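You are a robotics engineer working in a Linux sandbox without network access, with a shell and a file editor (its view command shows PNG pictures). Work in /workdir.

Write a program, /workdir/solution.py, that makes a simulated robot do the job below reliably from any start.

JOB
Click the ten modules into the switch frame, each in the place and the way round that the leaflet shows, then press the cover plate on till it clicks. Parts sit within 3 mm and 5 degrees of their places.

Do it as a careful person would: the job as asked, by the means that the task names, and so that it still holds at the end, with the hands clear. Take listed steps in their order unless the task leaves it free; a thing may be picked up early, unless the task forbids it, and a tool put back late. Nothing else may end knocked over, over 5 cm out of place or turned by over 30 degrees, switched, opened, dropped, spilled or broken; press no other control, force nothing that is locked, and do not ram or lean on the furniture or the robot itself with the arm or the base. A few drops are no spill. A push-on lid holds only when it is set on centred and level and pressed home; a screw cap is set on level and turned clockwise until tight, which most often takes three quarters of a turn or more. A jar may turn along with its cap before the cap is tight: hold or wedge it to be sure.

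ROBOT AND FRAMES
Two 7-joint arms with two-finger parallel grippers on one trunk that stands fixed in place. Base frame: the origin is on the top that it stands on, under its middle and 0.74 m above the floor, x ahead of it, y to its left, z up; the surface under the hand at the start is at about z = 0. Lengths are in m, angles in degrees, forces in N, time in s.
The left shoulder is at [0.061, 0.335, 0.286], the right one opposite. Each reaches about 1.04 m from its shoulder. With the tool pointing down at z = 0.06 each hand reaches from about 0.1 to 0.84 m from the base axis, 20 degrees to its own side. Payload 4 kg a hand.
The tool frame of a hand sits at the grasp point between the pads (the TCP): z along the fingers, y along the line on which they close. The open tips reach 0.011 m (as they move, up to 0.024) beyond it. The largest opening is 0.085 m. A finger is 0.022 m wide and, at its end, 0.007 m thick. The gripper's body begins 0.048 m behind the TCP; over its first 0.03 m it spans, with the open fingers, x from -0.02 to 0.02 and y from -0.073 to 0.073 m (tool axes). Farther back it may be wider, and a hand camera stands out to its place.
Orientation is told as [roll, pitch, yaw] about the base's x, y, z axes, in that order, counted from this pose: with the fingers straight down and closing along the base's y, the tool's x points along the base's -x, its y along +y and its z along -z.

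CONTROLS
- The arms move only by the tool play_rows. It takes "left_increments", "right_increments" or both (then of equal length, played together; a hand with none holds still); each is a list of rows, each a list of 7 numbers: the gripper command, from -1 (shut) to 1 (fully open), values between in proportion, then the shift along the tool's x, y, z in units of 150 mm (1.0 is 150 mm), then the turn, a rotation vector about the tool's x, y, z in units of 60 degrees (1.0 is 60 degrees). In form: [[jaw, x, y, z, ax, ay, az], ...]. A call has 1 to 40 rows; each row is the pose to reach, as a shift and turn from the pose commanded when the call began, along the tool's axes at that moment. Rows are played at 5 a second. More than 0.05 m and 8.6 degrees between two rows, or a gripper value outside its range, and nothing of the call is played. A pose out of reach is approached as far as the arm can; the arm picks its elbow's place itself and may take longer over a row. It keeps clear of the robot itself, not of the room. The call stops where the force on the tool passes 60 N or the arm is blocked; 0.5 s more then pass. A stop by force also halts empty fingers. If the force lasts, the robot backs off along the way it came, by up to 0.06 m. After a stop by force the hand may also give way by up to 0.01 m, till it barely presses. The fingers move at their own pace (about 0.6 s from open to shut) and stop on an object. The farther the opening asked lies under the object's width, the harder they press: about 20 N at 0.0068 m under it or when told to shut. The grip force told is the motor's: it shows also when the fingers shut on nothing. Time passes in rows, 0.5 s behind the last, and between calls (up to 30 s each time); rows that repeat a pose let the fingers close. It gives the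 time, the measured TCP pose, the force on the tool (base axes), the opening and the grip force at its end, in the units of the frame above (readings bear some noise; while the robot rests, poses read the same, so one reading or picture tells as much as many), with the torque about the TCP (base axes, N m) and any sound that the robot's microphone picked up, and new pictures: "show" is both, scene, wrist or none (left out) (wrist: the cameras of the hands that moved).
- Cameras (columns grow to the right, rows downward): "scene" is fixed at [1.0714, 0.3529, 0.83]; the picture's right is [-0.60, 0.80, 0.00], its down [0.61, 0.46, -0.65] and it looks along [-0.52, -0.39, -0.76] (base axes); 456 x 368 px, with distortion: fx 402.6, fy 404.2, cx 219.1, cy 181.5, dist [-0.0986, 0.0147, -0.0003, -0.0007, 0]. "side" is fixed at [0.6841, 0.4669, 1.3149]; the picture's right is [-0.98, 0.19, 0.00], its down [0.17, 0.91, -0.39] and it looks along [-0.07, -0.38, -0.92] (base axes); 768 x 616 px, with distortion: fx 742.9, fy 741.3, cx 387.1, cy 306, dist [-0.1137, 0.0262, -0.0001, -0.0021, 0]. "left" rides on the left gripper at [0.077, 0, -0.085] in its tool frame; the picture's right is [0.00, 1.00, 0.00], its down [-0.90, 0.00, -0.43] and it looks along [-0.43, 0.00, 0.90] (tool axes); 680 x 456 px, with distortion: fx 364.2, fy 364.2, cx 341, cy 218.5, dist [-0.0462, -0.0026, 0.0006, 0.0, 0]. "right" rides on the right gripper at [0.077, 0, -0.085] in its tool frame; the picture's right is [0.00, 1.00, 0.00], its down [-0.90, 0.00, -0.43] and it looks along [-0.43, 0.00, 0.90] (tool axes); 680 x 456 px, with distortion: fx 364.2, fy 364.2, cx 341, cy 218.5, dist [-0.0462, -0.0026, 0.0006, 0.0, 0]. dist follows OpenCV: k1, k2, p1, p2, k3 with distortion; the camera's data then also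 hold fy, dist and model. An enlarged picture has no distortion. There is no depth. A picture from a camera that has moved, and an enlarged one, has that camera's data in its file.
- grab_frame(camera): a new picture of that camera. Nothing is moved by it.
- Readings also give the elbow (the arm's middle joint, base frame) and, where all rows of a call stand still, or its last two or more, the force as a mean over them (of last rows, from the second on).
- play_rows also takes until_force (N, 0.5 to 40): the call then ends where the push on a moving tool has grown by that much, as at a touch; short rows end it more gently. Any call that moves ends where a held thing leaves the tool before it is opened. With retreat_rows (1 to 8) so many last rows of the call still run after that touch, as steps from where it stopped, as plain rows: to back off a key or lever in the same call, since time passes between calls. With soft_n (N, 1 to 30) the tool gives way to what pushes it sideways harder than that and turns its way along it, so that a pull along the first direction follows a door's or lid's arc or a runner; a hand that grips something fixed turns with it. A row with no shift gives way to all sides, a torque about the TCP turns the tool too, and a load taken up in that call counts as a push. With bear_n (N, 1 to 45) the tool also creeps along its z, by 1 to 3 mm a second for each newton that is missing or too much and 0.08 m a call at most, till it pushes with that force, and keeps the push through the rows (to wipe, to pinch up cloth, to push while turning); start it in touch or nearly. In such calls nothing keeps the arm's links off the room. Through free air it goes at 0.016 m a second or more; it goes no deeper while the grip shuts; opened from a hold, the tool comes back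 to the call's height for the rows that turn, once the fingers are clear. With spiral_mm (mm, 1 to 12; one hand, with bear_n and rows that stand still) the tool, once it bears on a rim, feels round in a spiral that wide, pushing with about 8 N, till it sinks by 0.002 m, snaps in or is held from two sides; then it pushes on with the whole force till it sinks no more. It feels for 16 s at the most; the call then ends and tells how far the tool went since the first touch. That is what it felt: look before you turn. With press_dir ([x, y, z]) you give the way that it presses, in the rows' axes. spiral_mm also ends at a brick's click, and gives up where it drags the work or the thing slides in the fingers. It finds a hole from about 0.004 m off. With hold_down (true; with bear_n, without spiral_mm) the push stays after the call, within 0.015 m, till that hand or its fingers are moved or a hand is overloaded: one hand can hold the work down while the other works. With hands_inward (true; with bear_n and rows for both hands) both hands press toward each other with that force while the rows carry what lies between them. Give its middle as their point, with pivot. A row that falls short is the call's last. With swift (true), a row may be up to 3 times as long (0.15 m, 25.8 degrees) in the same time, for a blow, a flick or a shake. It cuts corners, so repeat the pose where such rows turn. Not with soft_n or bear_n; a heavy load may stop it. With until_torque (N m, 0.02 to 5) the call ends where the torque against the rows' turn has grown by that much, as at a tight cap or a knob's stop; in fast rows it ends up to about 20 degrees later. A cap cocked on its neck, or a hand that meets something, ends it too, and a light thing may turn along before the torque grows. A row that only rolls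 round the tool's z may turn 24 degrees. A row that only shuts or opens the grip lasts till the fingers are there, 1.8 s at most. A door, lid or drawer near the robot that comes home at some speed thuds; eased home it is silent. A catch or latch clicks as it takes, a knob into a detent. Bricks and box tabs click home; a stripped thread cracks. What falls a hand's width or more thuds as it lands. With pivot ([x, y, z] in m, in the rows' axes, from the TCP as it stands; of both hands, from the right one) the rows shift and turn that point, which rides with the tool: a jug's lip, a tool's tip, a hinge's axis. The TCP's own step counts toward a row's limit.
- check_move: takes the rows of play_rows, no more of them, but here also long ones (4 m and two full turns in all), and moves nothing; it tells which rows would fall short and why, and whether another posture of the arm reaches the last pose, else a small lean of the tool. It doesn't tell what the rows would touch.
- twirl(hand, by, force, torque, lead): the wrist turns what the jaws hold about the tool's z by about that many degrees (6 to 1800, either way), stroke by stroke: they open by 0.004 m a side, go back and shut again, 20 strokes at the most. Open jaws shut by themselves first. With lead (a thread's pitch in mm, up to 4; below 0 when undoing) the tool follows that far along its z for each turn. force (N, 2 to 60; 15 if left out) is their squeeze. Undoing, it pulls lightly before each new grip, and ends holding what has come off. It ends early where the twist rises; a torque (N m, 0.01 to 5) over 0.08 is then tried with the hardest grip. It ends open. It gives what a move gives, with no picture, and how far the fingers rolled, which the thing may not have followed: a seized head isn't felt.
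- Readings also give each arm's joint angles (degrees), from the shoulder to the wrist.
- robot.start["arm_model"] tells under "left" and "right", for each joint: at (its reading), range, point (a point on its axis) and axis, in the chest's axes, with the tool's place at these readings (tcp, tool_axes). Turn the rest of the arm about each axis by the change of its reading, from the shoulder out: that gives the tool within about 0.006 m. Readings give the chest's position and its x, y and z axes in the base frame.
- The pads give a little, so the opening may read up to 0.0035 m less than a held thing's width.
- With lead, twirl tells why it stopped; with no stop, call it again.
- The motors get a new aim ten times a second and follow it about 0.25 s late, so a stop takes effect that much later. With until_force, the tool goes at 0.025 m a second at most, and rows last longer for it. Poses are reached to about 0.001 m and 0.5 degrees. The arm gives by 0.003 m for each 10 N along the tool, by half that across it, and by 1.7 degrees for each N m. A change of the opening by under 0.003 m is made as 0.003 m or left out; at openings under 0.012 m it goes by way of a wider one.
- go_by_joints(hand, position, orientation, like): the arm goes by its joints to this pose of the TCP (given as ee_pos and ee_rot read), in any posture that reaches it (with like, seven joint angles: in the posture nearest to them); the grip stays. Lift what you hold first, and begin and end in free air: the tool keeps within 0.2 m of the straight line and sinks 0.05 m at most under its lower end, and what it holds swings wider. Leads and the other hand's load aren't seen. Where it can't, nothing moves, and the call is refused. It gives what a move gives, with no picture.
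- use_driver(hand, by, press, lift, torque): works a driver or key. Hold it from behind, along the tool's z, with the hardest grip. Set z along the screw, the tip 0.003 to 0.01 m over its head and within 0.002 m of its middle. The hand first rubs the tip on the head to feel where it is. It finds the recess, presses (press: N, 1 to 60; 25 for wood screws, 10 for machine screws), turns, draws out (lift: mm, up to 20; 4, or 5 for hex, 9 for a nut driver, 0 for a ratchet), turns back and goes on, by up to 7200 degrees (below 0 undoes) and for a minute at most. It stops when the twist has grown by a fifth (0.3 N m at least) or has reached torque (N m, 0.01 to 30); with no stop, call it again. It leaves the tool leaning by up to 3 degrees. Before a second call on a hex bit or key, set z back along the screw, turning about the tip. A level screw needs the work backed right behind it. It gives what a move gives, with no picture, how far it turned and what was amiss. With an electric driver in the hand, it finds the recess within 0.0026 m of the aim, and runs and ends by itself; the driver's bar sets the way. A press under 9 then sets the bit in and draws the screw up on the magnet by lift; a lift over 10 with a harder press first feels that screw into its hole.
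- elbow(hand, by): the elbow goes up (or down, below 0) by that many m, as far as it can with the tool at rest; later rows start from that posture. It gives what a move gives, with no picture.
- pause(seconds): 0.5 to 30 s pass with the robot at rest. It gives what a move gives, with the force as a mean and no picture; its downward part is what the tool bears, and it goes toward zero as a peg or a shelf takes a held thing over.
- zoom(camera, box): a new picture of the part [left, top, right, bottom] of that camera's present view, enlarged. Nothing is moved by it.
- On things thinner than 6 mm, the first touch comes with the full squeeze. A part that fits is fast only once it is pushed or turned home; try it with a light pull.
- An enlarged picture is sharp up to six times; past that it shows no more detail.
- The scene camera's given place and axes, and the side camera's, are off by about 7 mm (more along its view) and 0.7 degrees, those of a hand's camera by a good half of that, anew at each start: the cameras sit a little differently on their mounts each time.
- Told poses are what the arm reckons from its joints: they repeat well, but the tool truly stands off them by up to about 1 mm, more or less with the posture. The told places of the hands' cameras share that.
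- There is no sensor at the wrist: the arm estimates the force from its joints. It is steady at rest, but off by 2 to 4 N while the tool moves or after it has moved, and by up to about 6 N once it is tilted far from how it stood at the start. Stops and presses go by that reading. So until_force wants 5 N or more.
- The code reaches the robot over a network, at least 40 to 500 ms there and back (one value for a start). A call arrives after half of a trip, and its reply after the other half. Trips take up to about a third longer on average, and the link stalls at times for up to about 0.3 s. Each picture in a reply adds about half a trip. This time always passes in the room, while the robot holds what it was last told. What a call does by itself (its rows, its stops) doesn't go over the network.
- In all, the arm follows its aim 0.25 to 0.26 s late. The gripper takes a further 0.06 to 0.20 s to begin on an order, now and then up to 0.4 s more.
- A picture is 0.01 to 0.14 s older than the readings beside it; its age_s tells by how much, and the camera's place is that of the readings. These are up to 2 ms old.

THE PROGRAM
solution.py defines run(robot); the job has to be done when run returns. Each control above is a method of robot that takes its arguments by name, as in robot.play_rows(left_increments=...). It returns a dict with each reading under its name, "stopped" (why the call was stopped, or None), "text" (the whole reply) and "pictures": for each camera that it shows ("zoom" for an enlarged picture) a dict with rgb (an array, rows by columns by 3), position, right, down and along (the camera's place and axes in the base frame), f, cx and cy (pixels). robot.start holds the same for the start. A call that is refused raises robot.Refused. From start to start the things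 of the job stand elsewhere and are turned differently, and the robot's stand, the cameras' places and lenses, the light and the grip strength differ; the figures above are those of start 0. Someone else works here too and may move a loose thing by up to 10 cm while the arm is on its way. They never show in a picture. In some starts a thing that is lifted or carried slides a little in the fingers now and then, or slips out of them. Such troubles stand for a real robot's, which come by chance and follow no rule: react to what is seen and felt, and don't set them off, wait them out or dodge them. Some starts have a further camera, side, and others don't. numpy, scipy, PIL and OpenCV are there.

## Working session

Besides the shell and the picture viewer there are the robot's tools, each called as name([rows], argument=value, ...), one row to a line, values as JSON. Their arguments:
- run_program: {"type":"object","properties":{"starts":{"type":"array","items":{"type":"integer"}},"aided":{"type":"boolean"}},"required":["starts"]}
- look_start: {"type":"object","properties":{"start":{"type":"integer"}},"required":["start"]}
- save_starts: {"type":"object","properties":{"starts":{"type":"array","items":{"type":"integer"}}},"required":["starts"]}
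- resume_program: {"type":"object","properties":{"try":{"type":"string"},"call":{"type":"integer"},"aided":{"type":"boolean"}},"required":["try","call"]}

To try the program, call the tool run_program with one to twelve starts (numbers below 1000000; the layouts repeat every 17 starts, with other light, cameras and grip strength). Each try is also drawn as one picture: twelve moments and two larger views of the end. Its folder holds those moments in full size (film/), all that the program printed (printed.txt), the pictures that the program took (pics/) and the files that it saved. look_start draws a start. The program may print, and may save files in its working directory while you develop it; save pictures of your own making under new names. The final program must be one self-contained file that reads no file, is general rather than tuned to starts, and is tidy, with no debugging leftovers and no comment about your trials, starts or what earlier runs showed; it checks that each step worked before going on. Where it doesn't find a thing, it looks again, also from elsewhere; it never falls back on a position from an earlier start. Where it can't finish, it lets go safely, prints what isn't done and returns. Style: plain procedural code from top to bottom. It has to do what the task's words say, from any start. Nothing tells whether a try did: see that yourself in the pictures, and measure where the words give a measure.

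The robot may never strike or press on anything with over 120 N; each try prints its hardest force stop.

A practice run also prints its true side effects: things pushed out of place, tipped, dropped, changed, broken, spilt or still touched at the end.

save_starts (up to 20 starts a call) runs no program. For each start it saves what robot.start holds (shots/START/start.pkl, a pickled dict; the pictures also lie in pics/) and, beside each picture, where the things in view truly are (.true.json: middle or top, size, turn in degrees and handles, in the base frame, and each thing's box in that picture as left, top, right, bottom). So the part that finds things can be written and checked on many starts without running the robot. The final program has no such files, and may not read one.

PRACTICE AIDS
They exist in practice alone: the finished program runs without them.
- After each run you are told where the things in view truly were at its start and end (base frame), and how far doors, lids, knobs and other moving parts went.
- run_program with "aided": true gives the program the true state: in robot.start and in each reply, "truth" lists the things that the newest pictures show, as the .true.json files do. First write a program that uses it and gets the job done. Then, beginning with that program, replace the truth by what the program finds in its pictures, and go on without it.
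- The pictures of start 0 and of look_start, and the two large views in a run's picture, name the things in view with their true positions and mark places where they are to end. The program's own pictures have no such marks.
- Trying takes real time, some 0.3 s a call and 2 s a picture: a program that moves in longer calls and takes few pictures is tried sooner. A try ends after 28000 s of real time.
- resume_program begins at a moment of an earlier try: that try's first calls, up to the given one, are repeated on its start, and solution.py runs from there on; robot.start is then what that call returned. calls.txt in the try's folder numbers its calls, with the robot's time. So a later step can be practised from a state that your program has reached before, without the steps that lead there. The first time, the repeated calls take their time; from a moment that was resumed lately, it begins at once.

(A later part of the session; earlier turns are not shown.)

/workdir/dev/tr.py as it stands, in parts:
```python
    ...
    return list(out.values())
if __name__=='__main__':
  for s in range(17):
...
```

View /workdir/view/sides1.png

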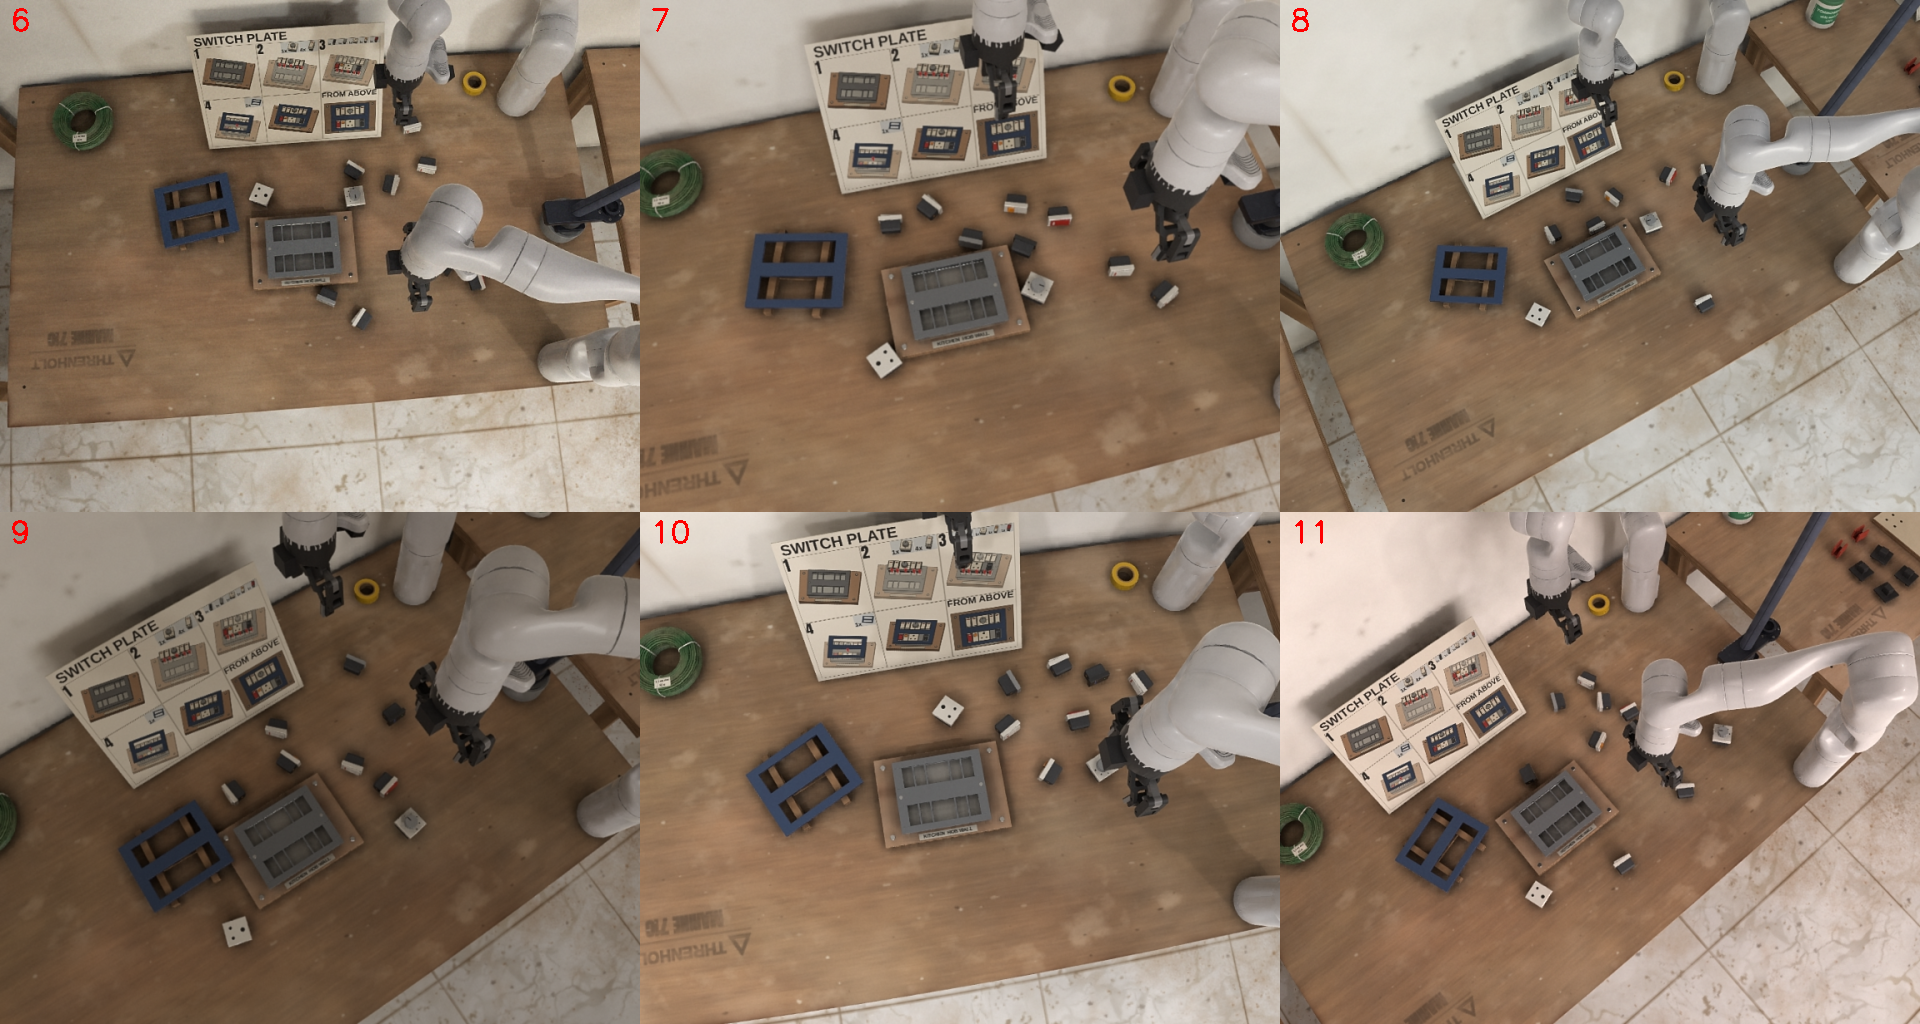

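View /workdir/view/sides2.png

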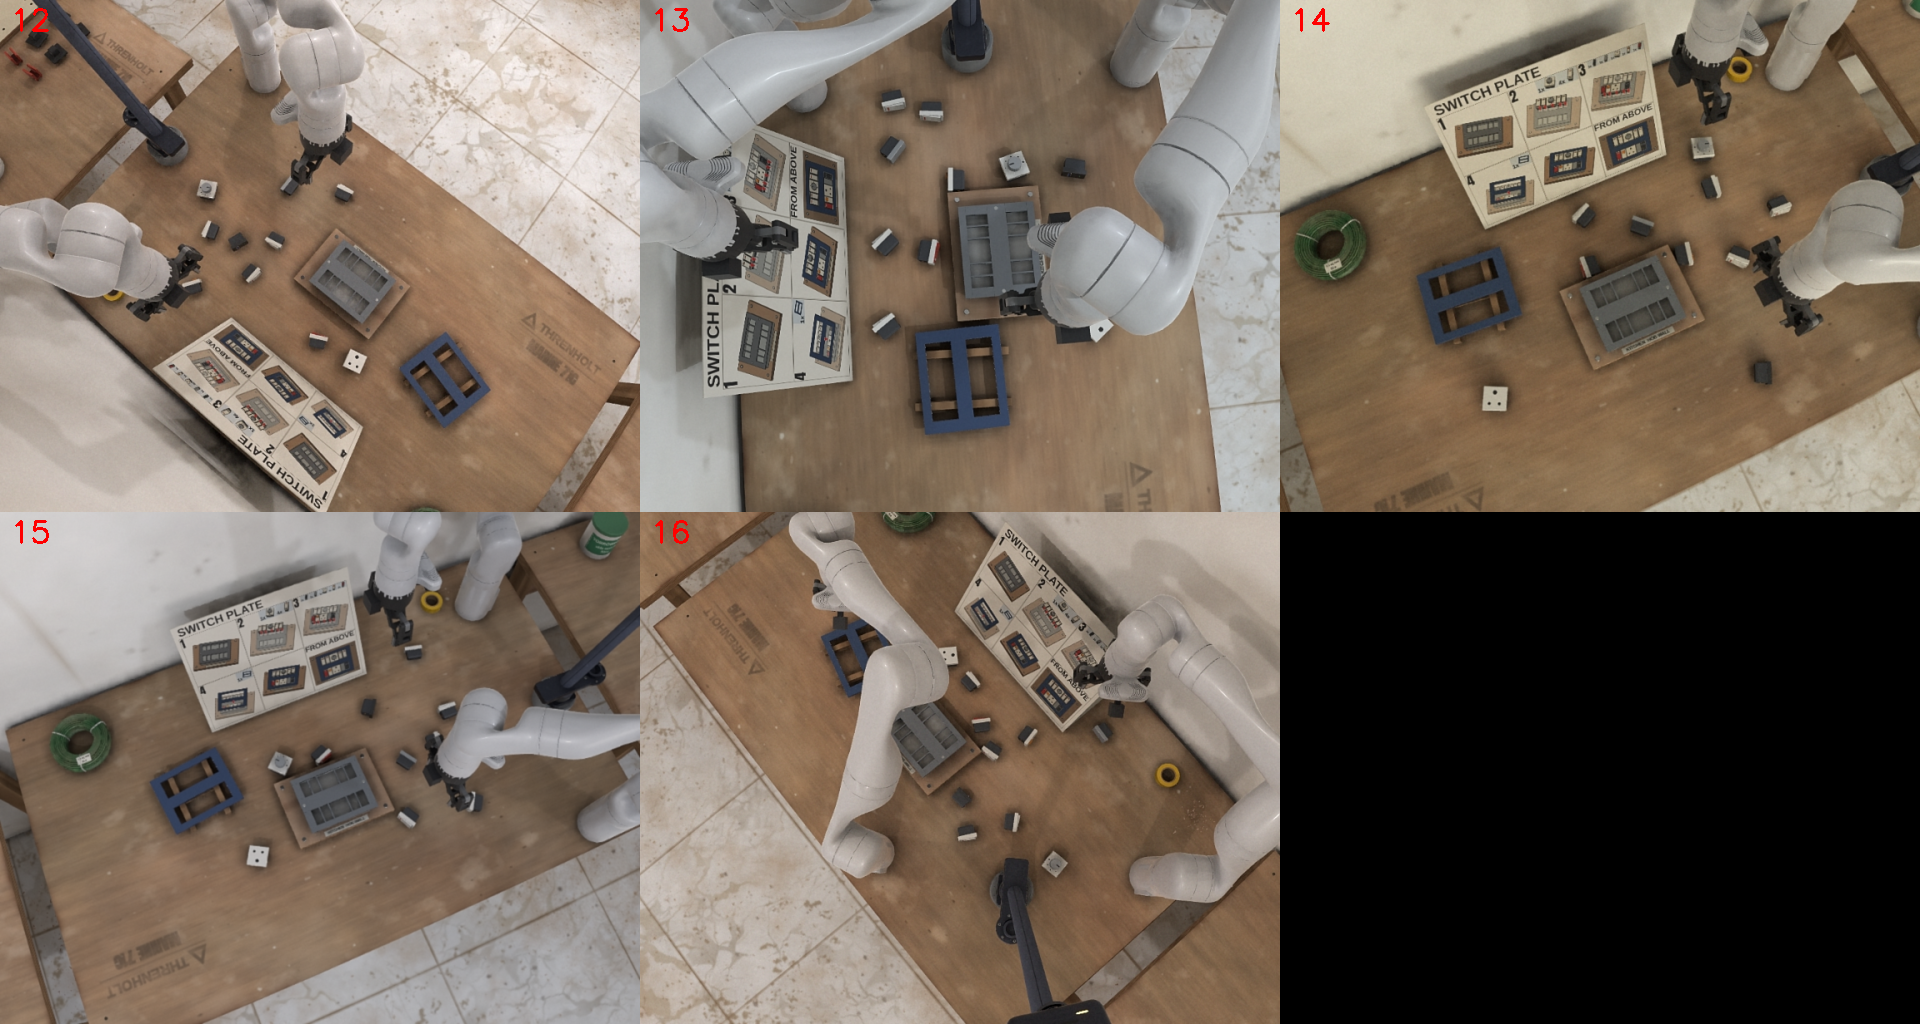

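```bash
cd /workdir; cat > solution.py <<'E'
import numpy as np, cv2, pickle
def save(name, pic):
    cv2.imwrite(name+'.png', pic['rgb'][:,:,::-1])
def run(robot):
    print(robot.start.keys())
    print(robot.start.get('truth'))
    for n,(cam,box) in enumerate([('side',[205,60,455,250]),('side',[370,140,455,220]),('side',[365,75,450,155]),('side',[295,85,380,165]),('side',[220,100,305,180]),('side',[235,165,320,245]),('side',[300,155,385,235]),('side',[295,290,455,415]),('side',[175,285,305,400]),('right',[215,130,310,290]),('right',[100,180,215,340]),('left',[150,180,330,360]),('left',[335,80,410,150]),('left',[190,130,265,200])]):
        r=robot.zoom(camera=cam,box=box)
        p=r['pictures']['zoom']
        print(n,cam,box,p['rgb'].shape,{k:v for k,v in p.items() if k!='rgb'}, r['text'][:300])
        save(f'z{n}',p)
E
```

```text
(no output)
```

run_program(starts=[0], aided=true)

```text
start 0: the program ran to its end; ended at 5 s after 14 calls; force stops 0; side effects: none; picture: runs/002_start0/film.png
truly, at the start (base frame, m): light switch middle [0.473, 0.016, 0.011], turned -56.0 degrees; light switch middle [0.421, 0.175, 0.011], turned 51.0 degrees; fan regulator middle [0.649, -0.1, 0.022], turned -8.0 degrees; light switch middle [0.278, 0.123, 0.011], turned -32.0 degrees; light switch middle [0.671, -0.198, 0.011], turned -153.0 degrees; power switch middle [0.264, -0.028, 0.011], turned 156.0 degrees; indicator module middle [0.572, -0.186, 0.011], turned 115.0 degrees; socket module middle [0.799, 0.147, 0.016], turned 34.0 degrees; blank module middle [0.458, -0.158, 0.01], turned 66.0 degrees; charger module middle [0.386, -0.086, 0.01], turned -154.0 degrees; cover plate middle [0.858, -0.045, 0.022], turned -171.0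 degrees; leaflet middle [0.62, -0.346, 0.133], turned -180.0 degrees; insulating tape roll middle [0.16, -0.378, 0.009], turned -180.0 degrees
truly, at the end (base frame, m): light switch middle [0.473, 0.016, 0.011], turned -56.0 degrees; light switch middle [0.421, 0.175, 0.011], turned 51.0 degrees; fan regulator middle [0.649, -0.1, 0.022], turned -8.0 degrees; light switch middle [0.278, 0.123, 0.011], turned -32.0 degrees; light switch middle [0.671, -0.198, 0.011], turned -153.0 degrees; power switch middle [0.264, -0.028, 0.011], turned 156.0 degrees; indicator module middle [0.572, -0.186, 0.011], turned 115.0 degrees; socket module middle [0.799, 0.147, 0.016], turned 34.0 degrees; blank module middle [0.458, -0.158, 0.01], turned 66.0 degrees; charger module middle [0.386, -0.086, 0.01], turned -154.0 degrees; cover plate middle [0.858, -0.045, 0.022], turned -171.0 degrees; leaflet middle [0.62, -0.346, 0.133], turned -180.0 degrees; insulating tape roll middle [0.16, -0.378, 0.009], turned -180.0 degrees
0.3858]), 'along': array([-0.0724, -0.379 , -0.9226]), 'f': 5634.4, 'cx': 723.7, 'cy': 1154.5, 'age_s': 0.07} 7.58 times; it has an f, cx and cy of its own
7 side [295, 290, 455, 415] (614, 768, 3) {'position': array([0.6841, 0.4669, 1.3149]), 'right': array([-0.9822,  0.1878,  0.    ]), 'down': array([ 0.1732,  0.9062, -0.3858]), 'along': array([-0.0724, -0.379 , -0.9226]), 'f': 3553.5, 'cx': 441.7, 'cy': 83.2, 'age_s': 0.076} 4.78 times; it has an f, cx and cy of its own
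8 side [175, 285, 305, 400] (614, 768, 3) {'position': array([0.6841, 0.4669, 1.3149]), 'right': array([-0.9822,  0.1878,  0.    ]), 'down': array([ 0.1732,  0.9062, -0.3858]), 'along': array([-0.0724, -0.379 , -0.9226]), 'f': 3921.2, 'cx': 1165.6, 'cy': 111.9, 'age_s': 0.073} 5.28 times; it has an f, cx and cy of its own
9 right [215, 130, 310, 290] (455, 680, 3) {'position': array([ 0.3363, -0.2028,  0.4133]), 'right': array([1.e-04, 1.e+00, 5.e-04]), 'down': array([ 9.016e-01, -2.000e-04,  4.324e-01]), 'along': array([ 4.324e-01,  5.000e-04, -9.016e-01]), 'f': 1028.3, 'cx': 563.1, 'cy': 252.0, 'age_s': 0.032} 2.82 times; it has an f, cx and cy of its own
10 right [100, 180, 215, 340] (455, 680, 3) {'position': array([ 0.3363, -0.2028,  0.4133]), 'right': array([1.e-04, 1.e+00, 5.e-04]), 'down': array([ 9.016e-01, -3.000e-04,  4.325e-01]), 'along': array([ 4.325e-01,  5.000e-04, -9.016e-01]), 'f': 1009.9, 'cx': 859.3, 'cy': 109.4, 'age_s': 0.019} 2.77 times; it has an f, cx and cy of its own
11 left [150, 180, 330, 360] (455, 680, 3) {'position': array([0.359 , 0.1458, 0.3929]), 'right': array([ 1.e-04,  1.e+00, -6.e-04]), 'down': array([9.028e-01, 1.000e-04, 4.301e-01]), 'along': array([ 4.301e-01, -7.000e-04, -9.028e-01]), 'f': 903.8, 'cx': 595.5, 'cy': 97.0, 'age_s': 0.043} 2.48 times; it has an f, cx and cy of its own
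12 left [335, 80, 410, 150] (455, 680, 3) {'position': array([0.359 , 0.1458, 0.3929]), 'right': array([ 2.e-04,  1.e+00, -6.e-04]), 'down': array([9.028e-01, 1.000e-04, 4.301e-01]), 'along': array([ 4.301e-01, -7.000e-04, -9.028e-01]), 'f': 2329.7, 'cx': 136.5, 'cy': 894.5, 'age_s': 0.02} 6.40 times; it has an f, cx and cy of its own
13 left [190, 130, 265, 200] (455, 680, 3) {'position': array([0.359 , 0.1458, 0.3929]), 'right': array([ 1.e-04,  1.e+00, -6.e-04]), 'down': array([9.028e-01, 2.000e-04, 4.301e-01]), 'along': array([ 4.301e-01, -7.000e-04, -9.028e-01]), 'f': 2335.7, 'cx': 1073.8, 'cy': 574.4, 'age_s': 0.04} 6.41 times; it has an f, cx and cy of its own
```

```bash
cd /workdir; ls -R runs/002_start0 | head -70; head -c 3000 runs/002_start0/printed.txt; cat runs/002_start0/calls.txt | head
```

```text
runs/002_start0:
calls.txt
film
film.png
pics
printed.txt
solution.py
z0.png
z1.png
z10.png
z11.png
z12.png
z13.png
z2.png
z3.png
z4.png
z5.png
z6.png
z7.png
z8.png
z9.png

runs/002_start0/film:
00_0s.png
01_0s.png
02_0s.png
03_0s.png
04_0s.png
05_0s.png
06_5s.png
07_5s.png
08_5s.png
09_5s.png
10_5s.png
11_5s.png

runs/002_start0/pics:
000_left.json
000_left.png
000_right.json
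000_right.png
000_scene.json
000_scene.png
000_side.json
000_side.png
001_zoom.json
001_zoom.png
002_zoom.json
002_zoom.png
003_zoom.json
003_zoom.png
004_zoom.json
004_zoom.png
005_zoom.json
005_zoom.png
006_zoom.json
006_zoom.png
007_zoom.json
007_zoom.png
008_zoom.json
008_zoom.png
009_zoom.json
009_zoom.png
010_zoom.json
010_zoom.png
011_zoom.json
011_zoom.png
012_zoom.json
012_zoom.png
013_zoom.json
dict_keys(['stopped', 'text', 't', 'left_ee_pos', 'left_ee_rot', 'left_contact_force', 'left_moment', 'left_finger_gap', 'left_finger_force', 'left_joint angles', 'left_elbow', 'right_ee_pos', 'right_ee_rot', 'right_contact_force', 'right_moment', 'right_finger_gap', 'right_finger_force', 'right_joint angles', 'right_elbow', 'chest position', 'chest axes', 'truth', 'pictures', 'arm_model'])
[{'name': 'light switch', 'centre': [0.473, 0.016, 0.011], 'size': [0.022, 0.045, 0.035], 'yaw': -56.0, 'tilt': 85, 'foot_top_z': [-0.002, 0.023]}, {'name': 'light switch', 'centre': [0.421, 0.175, 0.011], 'size': [0.022, 0.045, 0.035], 'yaw': 51.0, 'tilt': 85, 'foot_top_z': [-0.002, 0.023]}, {'name': 'fan regulator', 'centre': [0.649, -0.1, 0.022], 'size': [0.044, 0.045, 0.043], 'yaw': -8.0, 'tilt': 0, 'foot_top_z': [0.0, 0.043]}, {'name': 'light switch', 'centre': [0.278, 0.123, 0.011], 'size': [0.022, 0.045, 0.035], 'yaw': -32.0, 'tilt': 85, 'foot_top_z': [-0.002, 0.023]}, {'name': 'light switch', 'centre': [0.671, -0.198, 0.011], 'size': [0.022, 0.045, 0.035], 'yaw': -153.0, 'tilt': 85, 'foot_top_z': [-0.002, 0.023]}, {'name': 'power switch', 'centre': [0.264, -0.028, 0.011], 'size': [0.022, 0.045, 0.035], 'yaw': 156.0, 'tilt': 85, 'foot_top_z': [-0.002, 0.023]}, {'name': 'indicator module', 'centre': [0.572, -0.186, 0.011], 'size': [0.022, 0.045, 0.034], 'yaw': 115.0, 'tilt': 85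, 'foot_top_z': [-0.002, 0.023]}, {'name': 'socket module', 'centre': [0.799, 0.147, 0.016], 'size': [0.044, 0.045, 0.031], 'yaw': 34.0, 'tilt': 0, 'foot_top_z': [0.0, 0.031]}, {'name': 'blank module', 'centre': [0.458, -0.158, 0.01], 'size': [0.022, 0.045, 0.031], 'yaw': 66.0, 'tilt': 85, 'foot_top_z': [-0.002, 0.023]}, {'name': 'charger module', 'centre': [0.386, -0.086, 0.01], 'size': [0.022, 0.045, 0.031], 'yaw': -154.0, 'tilt': 85, 'foot_top_z': [-0.002, 0.023]}, {'name': 'cover plate', 'centre': [0.858, -0.045, 0.022], 'size': [0.178, 0.148, 0.008], 'yaw': -171.0, 'tilt': 0, 'foot_top_z': [0.018, 0.026]}, {'name': 'leaflet', 'centre': [0.62, -0.346, 0.133], 'size': [0.42, 0.193, 0.265], 'yaw': -180.0, 'tilt': 0, 'foot_top_z': [0.0, 0.265]}, {'name': 'insulating tape roll', 'centre': [0.16, -0.378, 0.009], 'size': [0.058, 0.058, 0.018], 'yaw': -180.0, 'tilt': 0, 'foot_top_z': [0.0, 0.018]}]
0 side [205, 60, 455, 250] (614, 768, 3) {'position': array([0.6841, 0.4669, 1.3149]), 'right': array([-0.9822,  0.1878,  0.    ]), 'down': array([ 0.1732,  0.9062, -0.3858]), 'along': array([-0.0724, -0.379 , -0.9226]), 'f': 2243.8, 'cx': 559.3, 'cy': 771.2, 'age_s': 0.051} 3.02 times; it has an f, cx and cy of its own
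1 side [370, 140, 455, 220] (614, 768, 3) {'position': array([0.6841, 0.4669, 1.3149]), 'right': array([-0.9822,  0.1878,  0.    ]), 'down': array([ 0.1732,  0.9062, -0.3858]), 'along': array([-0.0724, -0.379 , -0.9226]), 'f': 5622.5, 'cx': 189.5, 'cy': 1267.7, 'age_s': 0.067} 7.57 times; it has an f, cx and cy of its own
2 side [365, 75, 450, 155] (614, 768, 3) {'position':1 0.2 s zoom
2 0.5 s zoom
3 0.8 s zoom
4 1.2 s zoom
5 1.5 s zoom
6 1.8 s zoom
7 2.2 s zoom
8 2.5 s zoom
9 2.9 s zoom
10 3.2 s zoom
```

View /workdir/runs/002_start0/z0.png

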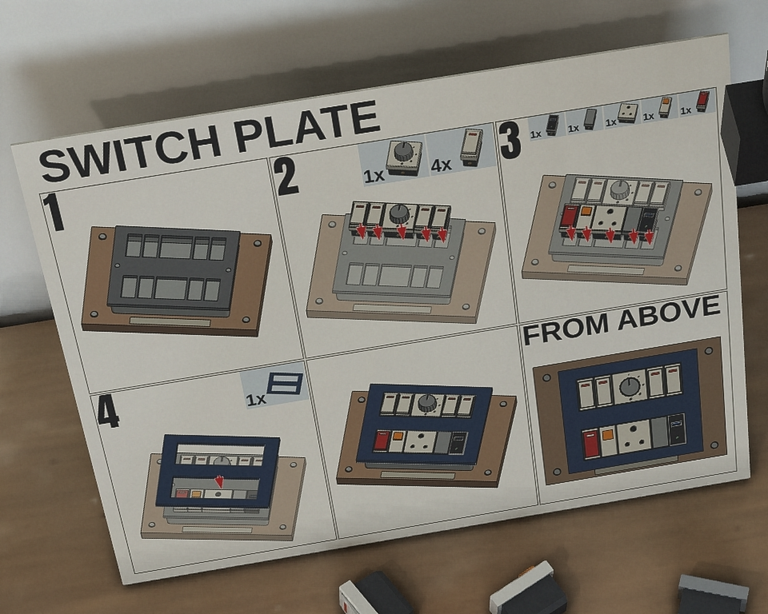

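View /workdir/runs/002_start0/z1.png

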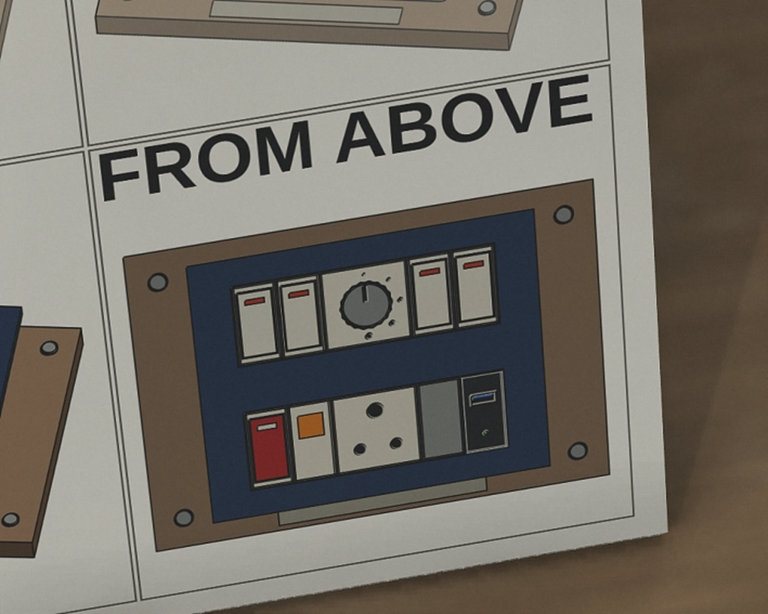

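View /workdir/runs/002_start0/z7.png

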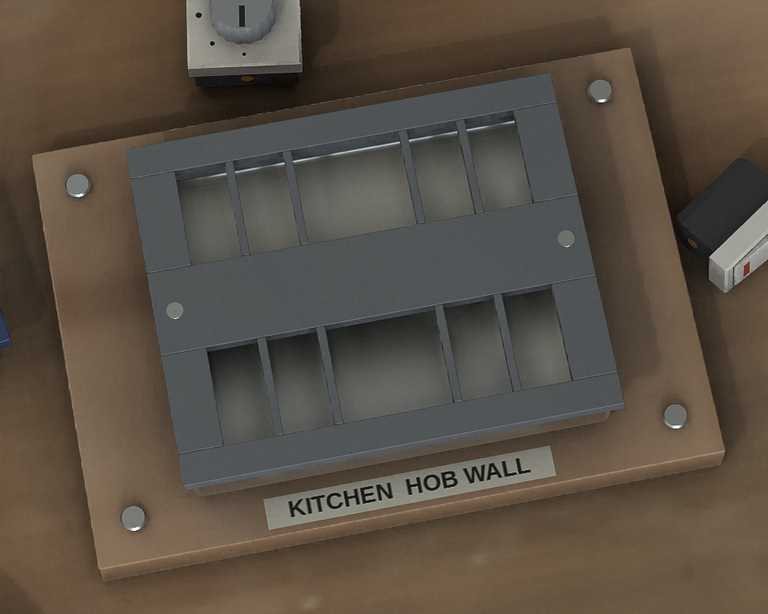

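View /workdir/runs/002_start0/film.png

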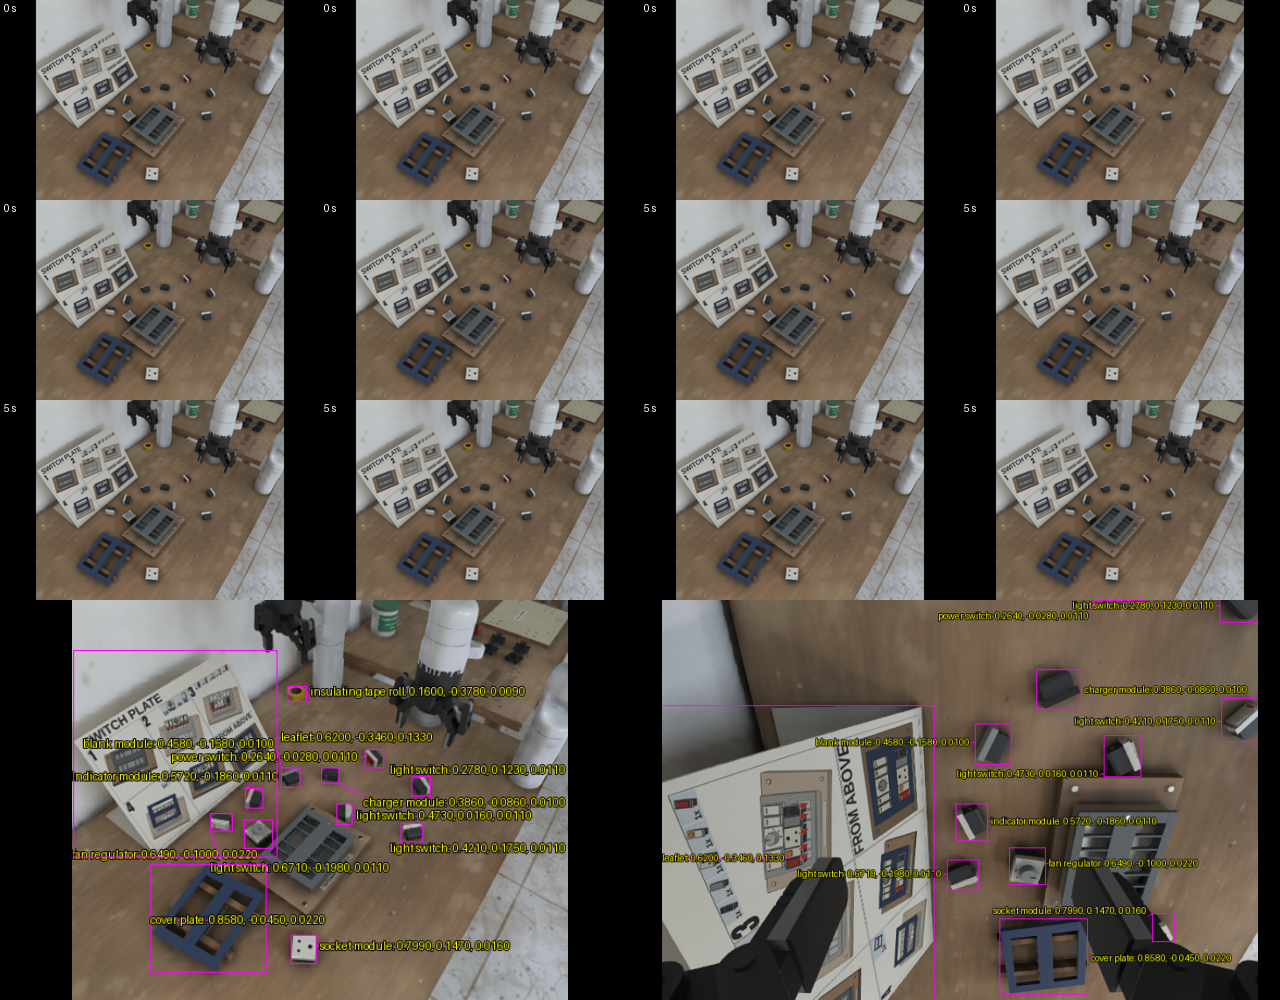

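```bash
cd /workdir; cat > dev/xlib.py <<'E'
import numpy as np, cv2, pickle
from scipy.spatial.transform import Rotation as Rot
R0=np.diag([-1.,1,-1])
ST={'jaw':{'left':1.,'right':1.}}
def rot(ax,deg):
    ax=np.array(ax,float); return Rot.from_rotvec(ax/np.linalg.norm(ax)*np.radians(deg)).as_matrix()
def ori(yaw=0,pitch=0): return rot([0,0,1],yaw)@rot([0,1,0],pitch)@R0
def pose(h):
    r=ST['r']; return np.array(r[h+'_ee_pos']), Rot.from_euler('xyz',r[h+'_ee_rot'],degrees=True).as_matrix()@R0
def keep(r): ST['r']=r; return r
def move(robot,h,p=None,R=None,jaw=None,step=0.04,turn=8,hold=0,**kw):
    p0,Rc=pose(h)
    p=p0 if p is None else np.array(p,float); R=Rc if R is None else R
    if jaw is not None: ST['jaw'][h]=jaw
    d=Rc.T@(p-p0); w=Rot.from_matrix(Rc.T@R).as_rotvec(degrees=True)
    n=int(max(1,np.ceil(np.linalg.norm(d)/step),np.ceil(np.linalg.norm(w)/turn)))
    n=min(n,40-hold)
    rows=[[ST['jaw'][h],*(d*k/n/.15),*(w*k/n/60)] for k in list(range(1,n+1))+[n]*hold]
    r=keep(robot.play_rows(**{h+'_increments':[[float(x) for x in q] for q in rows]},**kw))
    p1,R1=pose(h)
    print(h,'to',np.round(p,4),'err',np.round((p1-p)*1e3,1),round(np.degrees(Rot.from_matrix(R1.T@R).magnitude()),2),'J',r[h+'_joint angles'],'F',r[h+'_contact_force'],'gap',r[h+'_finger_gap'],r['stopped'])
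    return r
def project(pic,P):
    d=np.atleast_2d(P)-pic['position']; z=d@pic['along']; x=d@pic['right']/z; y=d@pic['down']/z
    if 'dist' in pic:
        k1,k2,p1,p2,k3=pic['dist']; r2=x*x+y*y; s=1+k1*r2+k2*r2*r2
        x,y=x*s+2*p1*x*y+p2*(r2+2*x*x), y*s+p1*(r2+2*y*y)+2*p2*x*y
    return np.c_[pic['f']*x+pic['cx'],pic.get('fy',pic['f'])*y+pic['cy']]
def save(name,pic):
    cv2.imwrite(name+'.png', pic['rgb'][:,:,::-1])
    pickle.dump((pic,{k:v for k,v in ST['r'].items() if k not in('pictures',)}),open(name+'.pkl','wb'))
def grab(robot,cam,name):
    p=robot.grab_frame(camera=cam)['pictures'][cam]; ST[cam]=p; save(name,p); return p
def zoomat(robot,cam,P,rad,name):
    pic=ST[cam]; c=project(pic,P)[0]; z=(np.array(P)-pic['position'])@pic['along']; r=rad/z*pic['f']
    H,W=pic['rgb'].shape[:2]
    box=[max(0,c[0]-r),max(0,c[1]-r),min(W,c[0]+r),min(H,c[1]+r)]
    try: p=robot.zoom(camera=cam,box=[int(b) for b in box])['pictures']['zoom']; save(name,p); return p
    except robot.Refused as e: print('refused',name,e)
def lookpose(P,dist,yaw,pitch):
    R=ori(yaw,pitch); al=R@np.array([-.43,0,.9028]); 
    return np.array(P)-al*dist-R@np.array([.077,0,-.085]),R
E
cat dev/xlib.py > solution.py; cat >> solution.py <<'E'
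def run(robot):
    keep(robot.start); ST['side']=robot.start['pictures']['side']
    F=np.array([0.615,0.03,0.045])
    move(robot,'right',[0.25,-0.25,0.35])
    n=0
    for yaw,pitch,dist in [(0,0,.28),(0,25,.28),(-45,10,.28),(-90,10,.28),(-90,-15,.25),(0,-25,.22),(30,0,.22),(-130,15,.26)]:
        p,R=lookpose(F,dist,yaw,pitch)
        move(robot,'left',p,R,hold=1); move(robot,'left',p,R)
        grab(robot,'left',f'f{n}'); zoomat(robot,'left',F,.085,f'fz{n}')
        zoomat(robot,'side',pose('left')[0]-pose('left')[1][:,2]*.1,.16,f'g{n}')
        n+=1
    M=np.array([0.421,0.175,0.011])
    for yaw,pitch,dist in [(-39,25,.17),(-39,-25,.17),(-129,-25,.17),(51,-20,.17),(-200,-20,.17)]:
        p,R=lookpose(M,dist,yaw,pitch)
        move(robot,'left',[p[0],p[1],.15],ori(yaw/2 if yaw==51 else (-60 if yaw==-200 else yaw),0))
        move(robot,'left',p,R,hold=1); move(robot,'left',p,R)
        grab(robot,'left',f'm{n}'); zoomat(robot,'left',M,.035,f'mz{n}')
        zoomat(robot,'side',pose('left')[0]-pose('left')[1][:,2]*.1,.16,f'g{n}')
        n+=1
    print(ST['r']['text'])
E
```

```text
(no output)
```

run_program(starts=[0], aided=true)

```text
start 0: the program ran to its end; ended at 72 s after 71 calls; force stops 0; side effects: none; picture: runs/003_start0/film.png
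truly, at the start (base frame, m): light switch middle [0.473, 0.016, 0.011], turned -56.0 degrees; light switch middle [0.421, 0.175, 0.011], turned 51.0 degrees; fan regulator middle [0.649, -0.1, 0.022], turned -8.0 degrees; light switch middle [0.278, 0.123, 0.011], turned -32.0 degrees; light switch middle [0.671, -0.198, 0.011], turned -153.0 degrees; power switch middle [0.264, -0.028, 0.011], turned 156.0 degrees; indicator module middle [0.572, -0.186, 0.011], turned 115.0 degrees; socket module middle [0.799, 0.147, 0.016], turned 34.0 degrees; blank module middle [0.458, -0.158, 0.01], turned 66.0 degrees; charger module middle [0.386, -0.086, 0.01], turned -154.0 degrees; cover plate middle [0.858, -0.045, 0.022], turned -171.0 degrees; leaflet middle [0.62, -0.346, 0.133], turned -180.0 degrees; insulating tape roll middle [0.16, -0.378, 0.009], turned -180.0 degrees
truly, at the end (base frame, m): light switch middle [0.473, 0.016, 0.011], turned -56.0 degrees; light switch middle [0.421, 0.175, 0.011], turned 51.0 degrees; fan regulator middle [0.649, -0.1, 0.022], turned -8.0 degrees; light switch middle [0.278, 0.123, 0.011], turned -32.0 degrees; light switch middle [0.671, -0.198, 0.011], turned -153.0 degrees; power switch middle [0.264, -0.028, 0.011], turned 156.0 degrees; indicator module middle [0.572, -0.186, 0.011], turned 115.0 degrees; socket module middle [0.799, 0.147, 0.016], turned 34.0 degrees; blank module middle [0.458, -0.158, 0.01], turned 66.0 degrees; charger module middle [0.386, -0.086, 0.01], turned -154.0 degrees; cover plate middle [0.858, -0.045, 0.022], turned -171.0 degrees; insulating tape roll middle [0.16, -0.378, 0.009], turned -180.0 degrees
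 64.1, 86.7, 130.8] F [2.2, 0.3, -0.3] gap 0.0852 None
left to [0.4013 0.191  0.0747] err [-0.5  0.  -0. ] 0.64 J [-34.6, 75.6, -94.2, 140.9, 101.2, 73.0, 107.4] F [1.6, -0.7, 0.6] gap 0.0852 None
left to [0.4013 0.191  0.0747] err [-0.4  0.1 -0. ] 0.1 J [-35.0, 75.9, -94.3, 141.2, 101.8, 72.7, 107.9] F [2.0, -1.0, 0.2] gap 0.0852 None
left to [0.437  0.1947 0.15  ] err [0.4 0.6 0.6] 0.3 J [34.2, 24.1, 19.7, 109.2, 169.7, -48.6, 120.0] F [0.3, 0.0, -1.2] gap 0.0852 None
left to [0.437  0.1947 0.0747] err [ 0.  -1.5 -0.8] 0.5 J [8.8, 40.2, 7.0, 103.5, 149.6, -55.9, 147.6] F [0.9, 0.8, 1.6] gap 0.0852 None
left to [0.437  0.1947 0.0747] err [-0.3  0.7  0.5] 0.36 J [9.0, 40.2, 7.3, 103.1, 150.3, -56.5, 147.3] F [1.0, -0.3, 0.7] gap 0.0852 None
left to [0.4086 0.1596 0.15  ] err [ 0.5 -0.6  0.8] 0.25 J [67.1, 31.5, 59.5, 112.2, 146.7, -55.4, -17.1] F [1.5, 0.9, -0.7] gap 0.0852 None
left to [0.4086 0.1596 0.0767] err [ 0.1  0.8 -0.8] 0.1 J [84.8, 49.7, 67.2, 120.0, 138.0, -39.2, -46.3] F [1.5, 0.3, 1.4] gap 0.0852 None
left to [0.4086 0.1596 0.0767] err [-1.   0.4 -0.8] 0.14 J [84.9, 49.7, 67.2, 120.1, 138.0, -39.2, -46.3] F [1.7, 0.6, 1.4] gap 0.0852 None
left to [0.4396 0.1682 0.15  ] err [ 0.7 -0.6  0.3] 0.37 J [45.4, 27.0, 31.4, 106.9, 162.2, -51.3, 54.4] F [1.0, 1.0, 1.2] gap 0.0852 None
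left to [0.4396 0.1682 0.0767] err [-0.3 -1.   3.1] 6.37 J [25.1, 43.5, 4.8, 90.7, 175.3, -65.4, 175.3] F [1.0, 1.7, 1.6] gap 0.0852 None
left to [0.4396 0.1682 0.0767] err [-0.7 -2.4  3.6] 6.47 J [25.2, 43.5, 4.8, 90.7, 175.3, -65.5, 175.0] F [1.0, 2.3, 1.2] gap 0.0852 None
t: 71.0
left_ee_pos: [0.4389, 0.1658, 0.0803]
left_ee_rot: [-1.6, -19.4, 166.8]
left_contact_force: [1.0, 2.3, 1.2]
left_moment: [-0.41, 0.18, 0.16]
left_finger_gap: 0.0852
left_finger_force: 0.1
left_joint angles: [25.2, 43.5, 4.8, 90.7, 175.3, -65.5, 175.0]
left_elbow: [0.3249, 0.2109, 0.591]
left hand out of reach, approached as far as the arm can: row 1 (row 1: joint 5, 7 at its end (1 is at the shoulder); short by 0.004 m and 6.0 degrees)
right_ee_pos: [0.2501, -0.2499, 0.3499]
right_ee_rot: [0.0, -0.1, 0.1]
right_contact_force: [0.4, -0.7, 0.8]
right_moment: [0.19, 0.21, -0.02]
right_finger_gap: 0.0852
right_finger_force: 0.0
right_joint angles: [-23.7, -17.7, -30.5, 110.0, -8.9, 85.2, 175.2]
right_elbow: [-0.0619, -0.2828, 0.686]
left joints allow a turn about the tool's z of: [0.0, -360.0]
chest position: [0.0001, 0.0001, 0.2856]
chest axes: [[1.0, 0.0, 0.0], [0.0, 1.0, 0.0], [0.0, 0.0, 1.0]]
```

```bash
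cd /workdir; cat runs/003_start0/printed.txt
```

```text
right to [ 0.25 -0.25  0.35] err [-0.6  0.2  0.1] 0.22 J [-23.9, -17.9, -30.4, 110.1, -9.1, 85.2, 175.5] F [0.5, -0.7, 0.8] gap 0.0852 None
left to [0.5716 0.03   0.2128] err [-0.1 -0.7 -0.4] 0.14 J [20.9, 45.0, -21.2, 59.4, 15.1, 78.2, 140.5] F [0.6, 1.0, 0.3] gap 0.0852 None
left to [0.5716 0.03   0.2128] err [0.7 0.6 1.2] 0.0 J [20.8, 44.8, -21.2, 59.3, 15.1, 78.3, 140.7] F [0.6, 0.3, 0.0] gap 0.0852 None
left to [0.6466 0.03   0.2154] err [-32.4   0.5  -1.1] 10.9 J [24.2, 69.3, -20.5, 7.2, 12.4, 116.3, 150.6] F [0.1, 2.2, 1.3] gap 0.0852 None
left to [0.6466 0.03   0.2154] err [-32.3   0.8  -1.4] 10.8 J [24.2, 69.3, -20.5, 7.2, 12.4, 116.3, 150.6] F [0.2, 2.3, 1.3] gap 0.0852 None
left to [0.6054 0.0396 0.2178] err [-1.3  0.7 -0.8] 1.28 J [17.1, 72.2, -94.5, 29.7, 84.2, 117.7, 175.2] F [1.3, 0.8, 0.3] gap 0.0852 None
left to [0.6054 0.0396 0.2178] err [-2.1 -0.3 -1.1] 0.45 J [16.5, 72.2, -94.8, 31.0, 83.8, 117.2, 175.7] F [1.6, 0.6, 0.6] gap 0.0852 None
left to [0.615  0.0436 0.2178] err [-11.8  -4.3  -1. ] 44.82 J [16.5, 72.2, -94.8, 31.0, 83.8, 117.2, 175.7] F [1.5, 0.6, 0.6] gap 0.0852 None
left to [0.615  0.0436 0.2178] err [-12.5  -3.4  -1.1] 44.33 J [15.6, 72.2, -95.2, 32.9, 83.4, 116.7, 175.1] F [1.8, 0.4, 1.0] gap 0.0852 None
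left to [0.615  0.0959 0.173 ] err [-13.  -50.8  39. ] 45.0 J [12.3, 74.8, -104.2, 40.4, 89.5, 117.3, 175.3] F [1.5, 0.2, 1.8] gap 0.0852 None
left to [0.615  0.0959 0.173 ] err [-14.5 -45.7  35.7] 41.76 J [9.8, 76.6, -109.1, 45.7, 91.9, 117.6, 175.1] F [0.4, -0.1, 1.5] gap 0.0852 None
left to [0.551  0.03   0.1405] err [ 0.1  0.8 -0.4] 0.22 J [-0.1, 65.0, -82.1, 96.9, 91.0, 82.1, 83.3] F [3.1, 0.4, 0.8] gap 0.0852 None
left to [0.551  0.03   0.1405] err [-0.1 -0.5 -0.4] 0.2 J [0.1, 65.0, -82.1, 96.7, 91.0, 82.1, 83.3] F [2.9, 1.0, 0.9] gap 0.0852 None
left to [0.5998 0.0212 0.1586] err [-0.9 -0.2 -0.7] 0.3 J [6.6, 70.8, -83.5, 55.2, 70.5, 96.0, 88.4] F [1.2, 0.9, 0.7] gap 0.0852 None
left to [0.5998 0.0212 0.1586] err [ 1.3 -0.2  1.2] 0.33 J [6.3, 70.6, -83.6, 55.5, 70.6, 95.6, 88.4] F [1.1, 0.9, -0.1] gap 0.0852 None
left to [0.6117 0.0261 0.1986] err [ -5.2  -0.8 -19.5] 76.59 J [15.4, 75.2, -95.5, 42.9, 89.3, 112.8, 175.1] F [2.1, 0.0, 1.7] gap 0.0852 None
left to [0.6117 0.0261 0.1986] err [ -5.5   0.8 -19.7] 76.18 J [15.0, 75.2, -95.5, 43.6, 89.1, 112.7, 175.2] F [2.3, -0.4, 1.6] gap 0.0852 None
left to [0.4462 0.1546 0.15  ] err [-0.9 -0.3  1.6] 0.14 J [-18.7, 69.4, -98.1, 102.9, 68.3, 92.8, 132.8] F [0.8, -0.4, -0.5] gap 0.0852 None
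left to [0.4462 0.1546 0.0714] err [-0.6  0.1 -0.6] 0.41 J [-4.8, 77.6, -80.9, 81.1, 61.3, 103.5, 143.7] F [0.5, 1.5, 2.6] gap 0.0852 None
left to [0.4462 0.1546 0.0714] err [ 0.5 -1.1 -0.3] 0.18 J [-4.5, 77.4, -80.8, 81.1, 61.5, 103.5, 143.4] F [0.7, 2.5, 1.5] gap 0.0852 None
left to [0.4013 0.191  0.15  ] err [0.3 0.7 0.4] 0.45 J [-26.1, 64.9, -98.1, 113.3, 64.1, 86.7, 130.8] F [2.2, 0.3, -0.3] gap 0.0852 None
left to [0.4013 0.191  0.0747] err [-0.5  0.  -0. ] 0.64 J [-34.6, 75.6, -94.2, 140.9, 101.2, 73.0, 107.4] F [1.6, -0.7, 0.6] gap 0.0852 None
left to [0.4013 0.191  0.0747] err [-0.4  0.1 -0. ] 0.1 J [-35.0, 75.9, -94.3, 141.2, 101.8, 72.7, 107.9] F [2.0, -1.0, 0.2] gap 0.0852 None
left to [0.437  0.1947 0.15  ] err [0.4 0.6 0.6] 0.3 J [34.2, 24.1, 19.7, 109.2, 169.7, -48.6, 120.0] F [0.3, 0.0, -1.2] gap 0.0852 None
left to [0.437  0.1947 0.0747] err [ 0.  -1.5 -0.8] 0.5 J [8.8, 40.2, 7.0, 103.5, 149.6, -55.9, 147.6] F [0.9, 0.8, 1.6] gap 0.0852 None
left to [0.437  0.1947 0.0747] err [-0.3  0.7  0.5] 0.36 J [9.0, 40.2, 7.3, 103.1, 150.3, -56.5, 147.3] F [1.0, -0.3, 0.7] gap 0.0852 None
left to [0.4086 0.1596 0.15  ] err [ 0.5 -0.6  0.8] 0.25 J [67.1, 31.5, 59.5, 112.2, 146.7, -55.4, -17.1] F [1.5, 0.9, -0.7] gap 0.0852 None
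left to [0.4086 0.1596 0.0767] err [ 0.1  0.8 -0.8] 0.1 J [84.8, 49.7, 67.2, 120.0, 138.0, -39.2, -46.3] F [1.5, 0.3, 1.4] gap 0.0852 None
left to [0.4086 0.1596 0.0767] err [-1.   0.4 -0.8] 0.14 J [84.9, 49.7, 67.2, 120.1, 138.0, -39.2, -46.3] F [1.7, 0.6, 1.4] gap 0.0852 None
left to [0.4396 0.1682 0.15  ] err [ 0.7 -0.6  0.3] 0.37 J [45.4, 27.0, 31.4, 106.9, 162.2, -51.3, 54.4] F [1.0, 1.0, 1.2] gap 0.0852 None
left to [0.4396 0.1682 0.0767] err [-0.3 -1.   3.1] 6.37 J [25.1, 43.5, 4.8, 90.7, 175.3, -65.4, 175.3] F [1.0, 1.7, 1.6] gap 0.0852 None
left to [0.4396 0.1682 0.0767] err [-0.7 -2.4  3.6] 6.47 J [25.2, 43.5, 4.8, 90.7, 175.3, -65.5, 175.0] F [1.0, 2.3, 1.2] gap 0.0852 None
t: 71.0
left_ee_pos: [0.4389, 0.1658, 0.0803]
left_ee_rot: [-1.6, -19.4, 166.8]
left_contact_force: [1.0, 2.3, 1.2]
left_moment: [-0.41, 0.18, 0.16]
left_finger_gap: 0.0852
left_finger_force: 0.1
left_joint angles: [25.2, 43.5, 4.8, 90.7, 175.3, -65.5, 175.0]
left_elbow: [0.3249, 0.2109, 0.591]
left hand out of reach, approached as far as the arm can: row 1 (row 1: joint 5, 7 at its end (1 is at the shoulder); short by 0.004 m and 6.0 degrees)
right_ee_pos: [0.2501, -0.2499, 0.3499]
right_ee_rot: [0.0, -0.1, 0.1]
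right_contact_force: [0.4, -0.7, 0.8]
right_moment: [0.19, 0.21, -0.02]
right_finger_gap: 0.0852
right_finger_force: 0.0
right_joint angles: [-23.7, -17.7, -30.5, 110.0, -8.9, 85.2, 175.2]
right_elbow: [-0.0619, -0.2828, 0.686]
left joints allow a turn about the tool's z of: [0.0, -360.0]
chest position: [0.0001, 0.0001, 0.2856]
chest axes: [[1.0, 0.0, 0.0], [0.0, 1.0, 0.0], [0.0, 0.0, 1.0]]
```

```bash
cd /workdir; cat > dev/mont.py <<'E'
import sys,cv2,numpy as np
def mont(out,files,cols,w=None):
    ims=[cv2.imread(f) if isinstance(f,str) else f for f in files]
    w=w or ims[0].shape[1]; h=int(ims[0].shape[0]*w/ims[0].shape[1])
    ims=[cv2.resize(i,(w,h),interpolation=cv2.INTER_AREA) for i in ims]
    for f,i in zip(files,ims):
        if isinstance(f,str): cv2.putText(i,f.split('/')[-1][:-4],(4,14),0,.5,(0,255,255),1)
    while len(ims)%cols: ims.append(ims[0]*0)
    cv2.imwrite(out,np.vstack([np.hstack(ims[i:i+cols]) for i in range(0,len(ims),cols)]))
if __name__=='__main__': mont(sys.argv[1],sys.argv[4:],int(sys.argv[2]),int(sys.argv[3]))
E
R=runs/003_start0; python3 dev/mont.py view/a.png 2 680 $R/mz8.png $R/mz9.png $R/mz10.png $R/mz11.png $R/mz12.png $R/m9.png;  python3 dev/mont.py view/b.png 2 680 $R/fz0.png $R/fz1.png $R/fz5.png $R/fz2.png
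```

```text
(no output)
```

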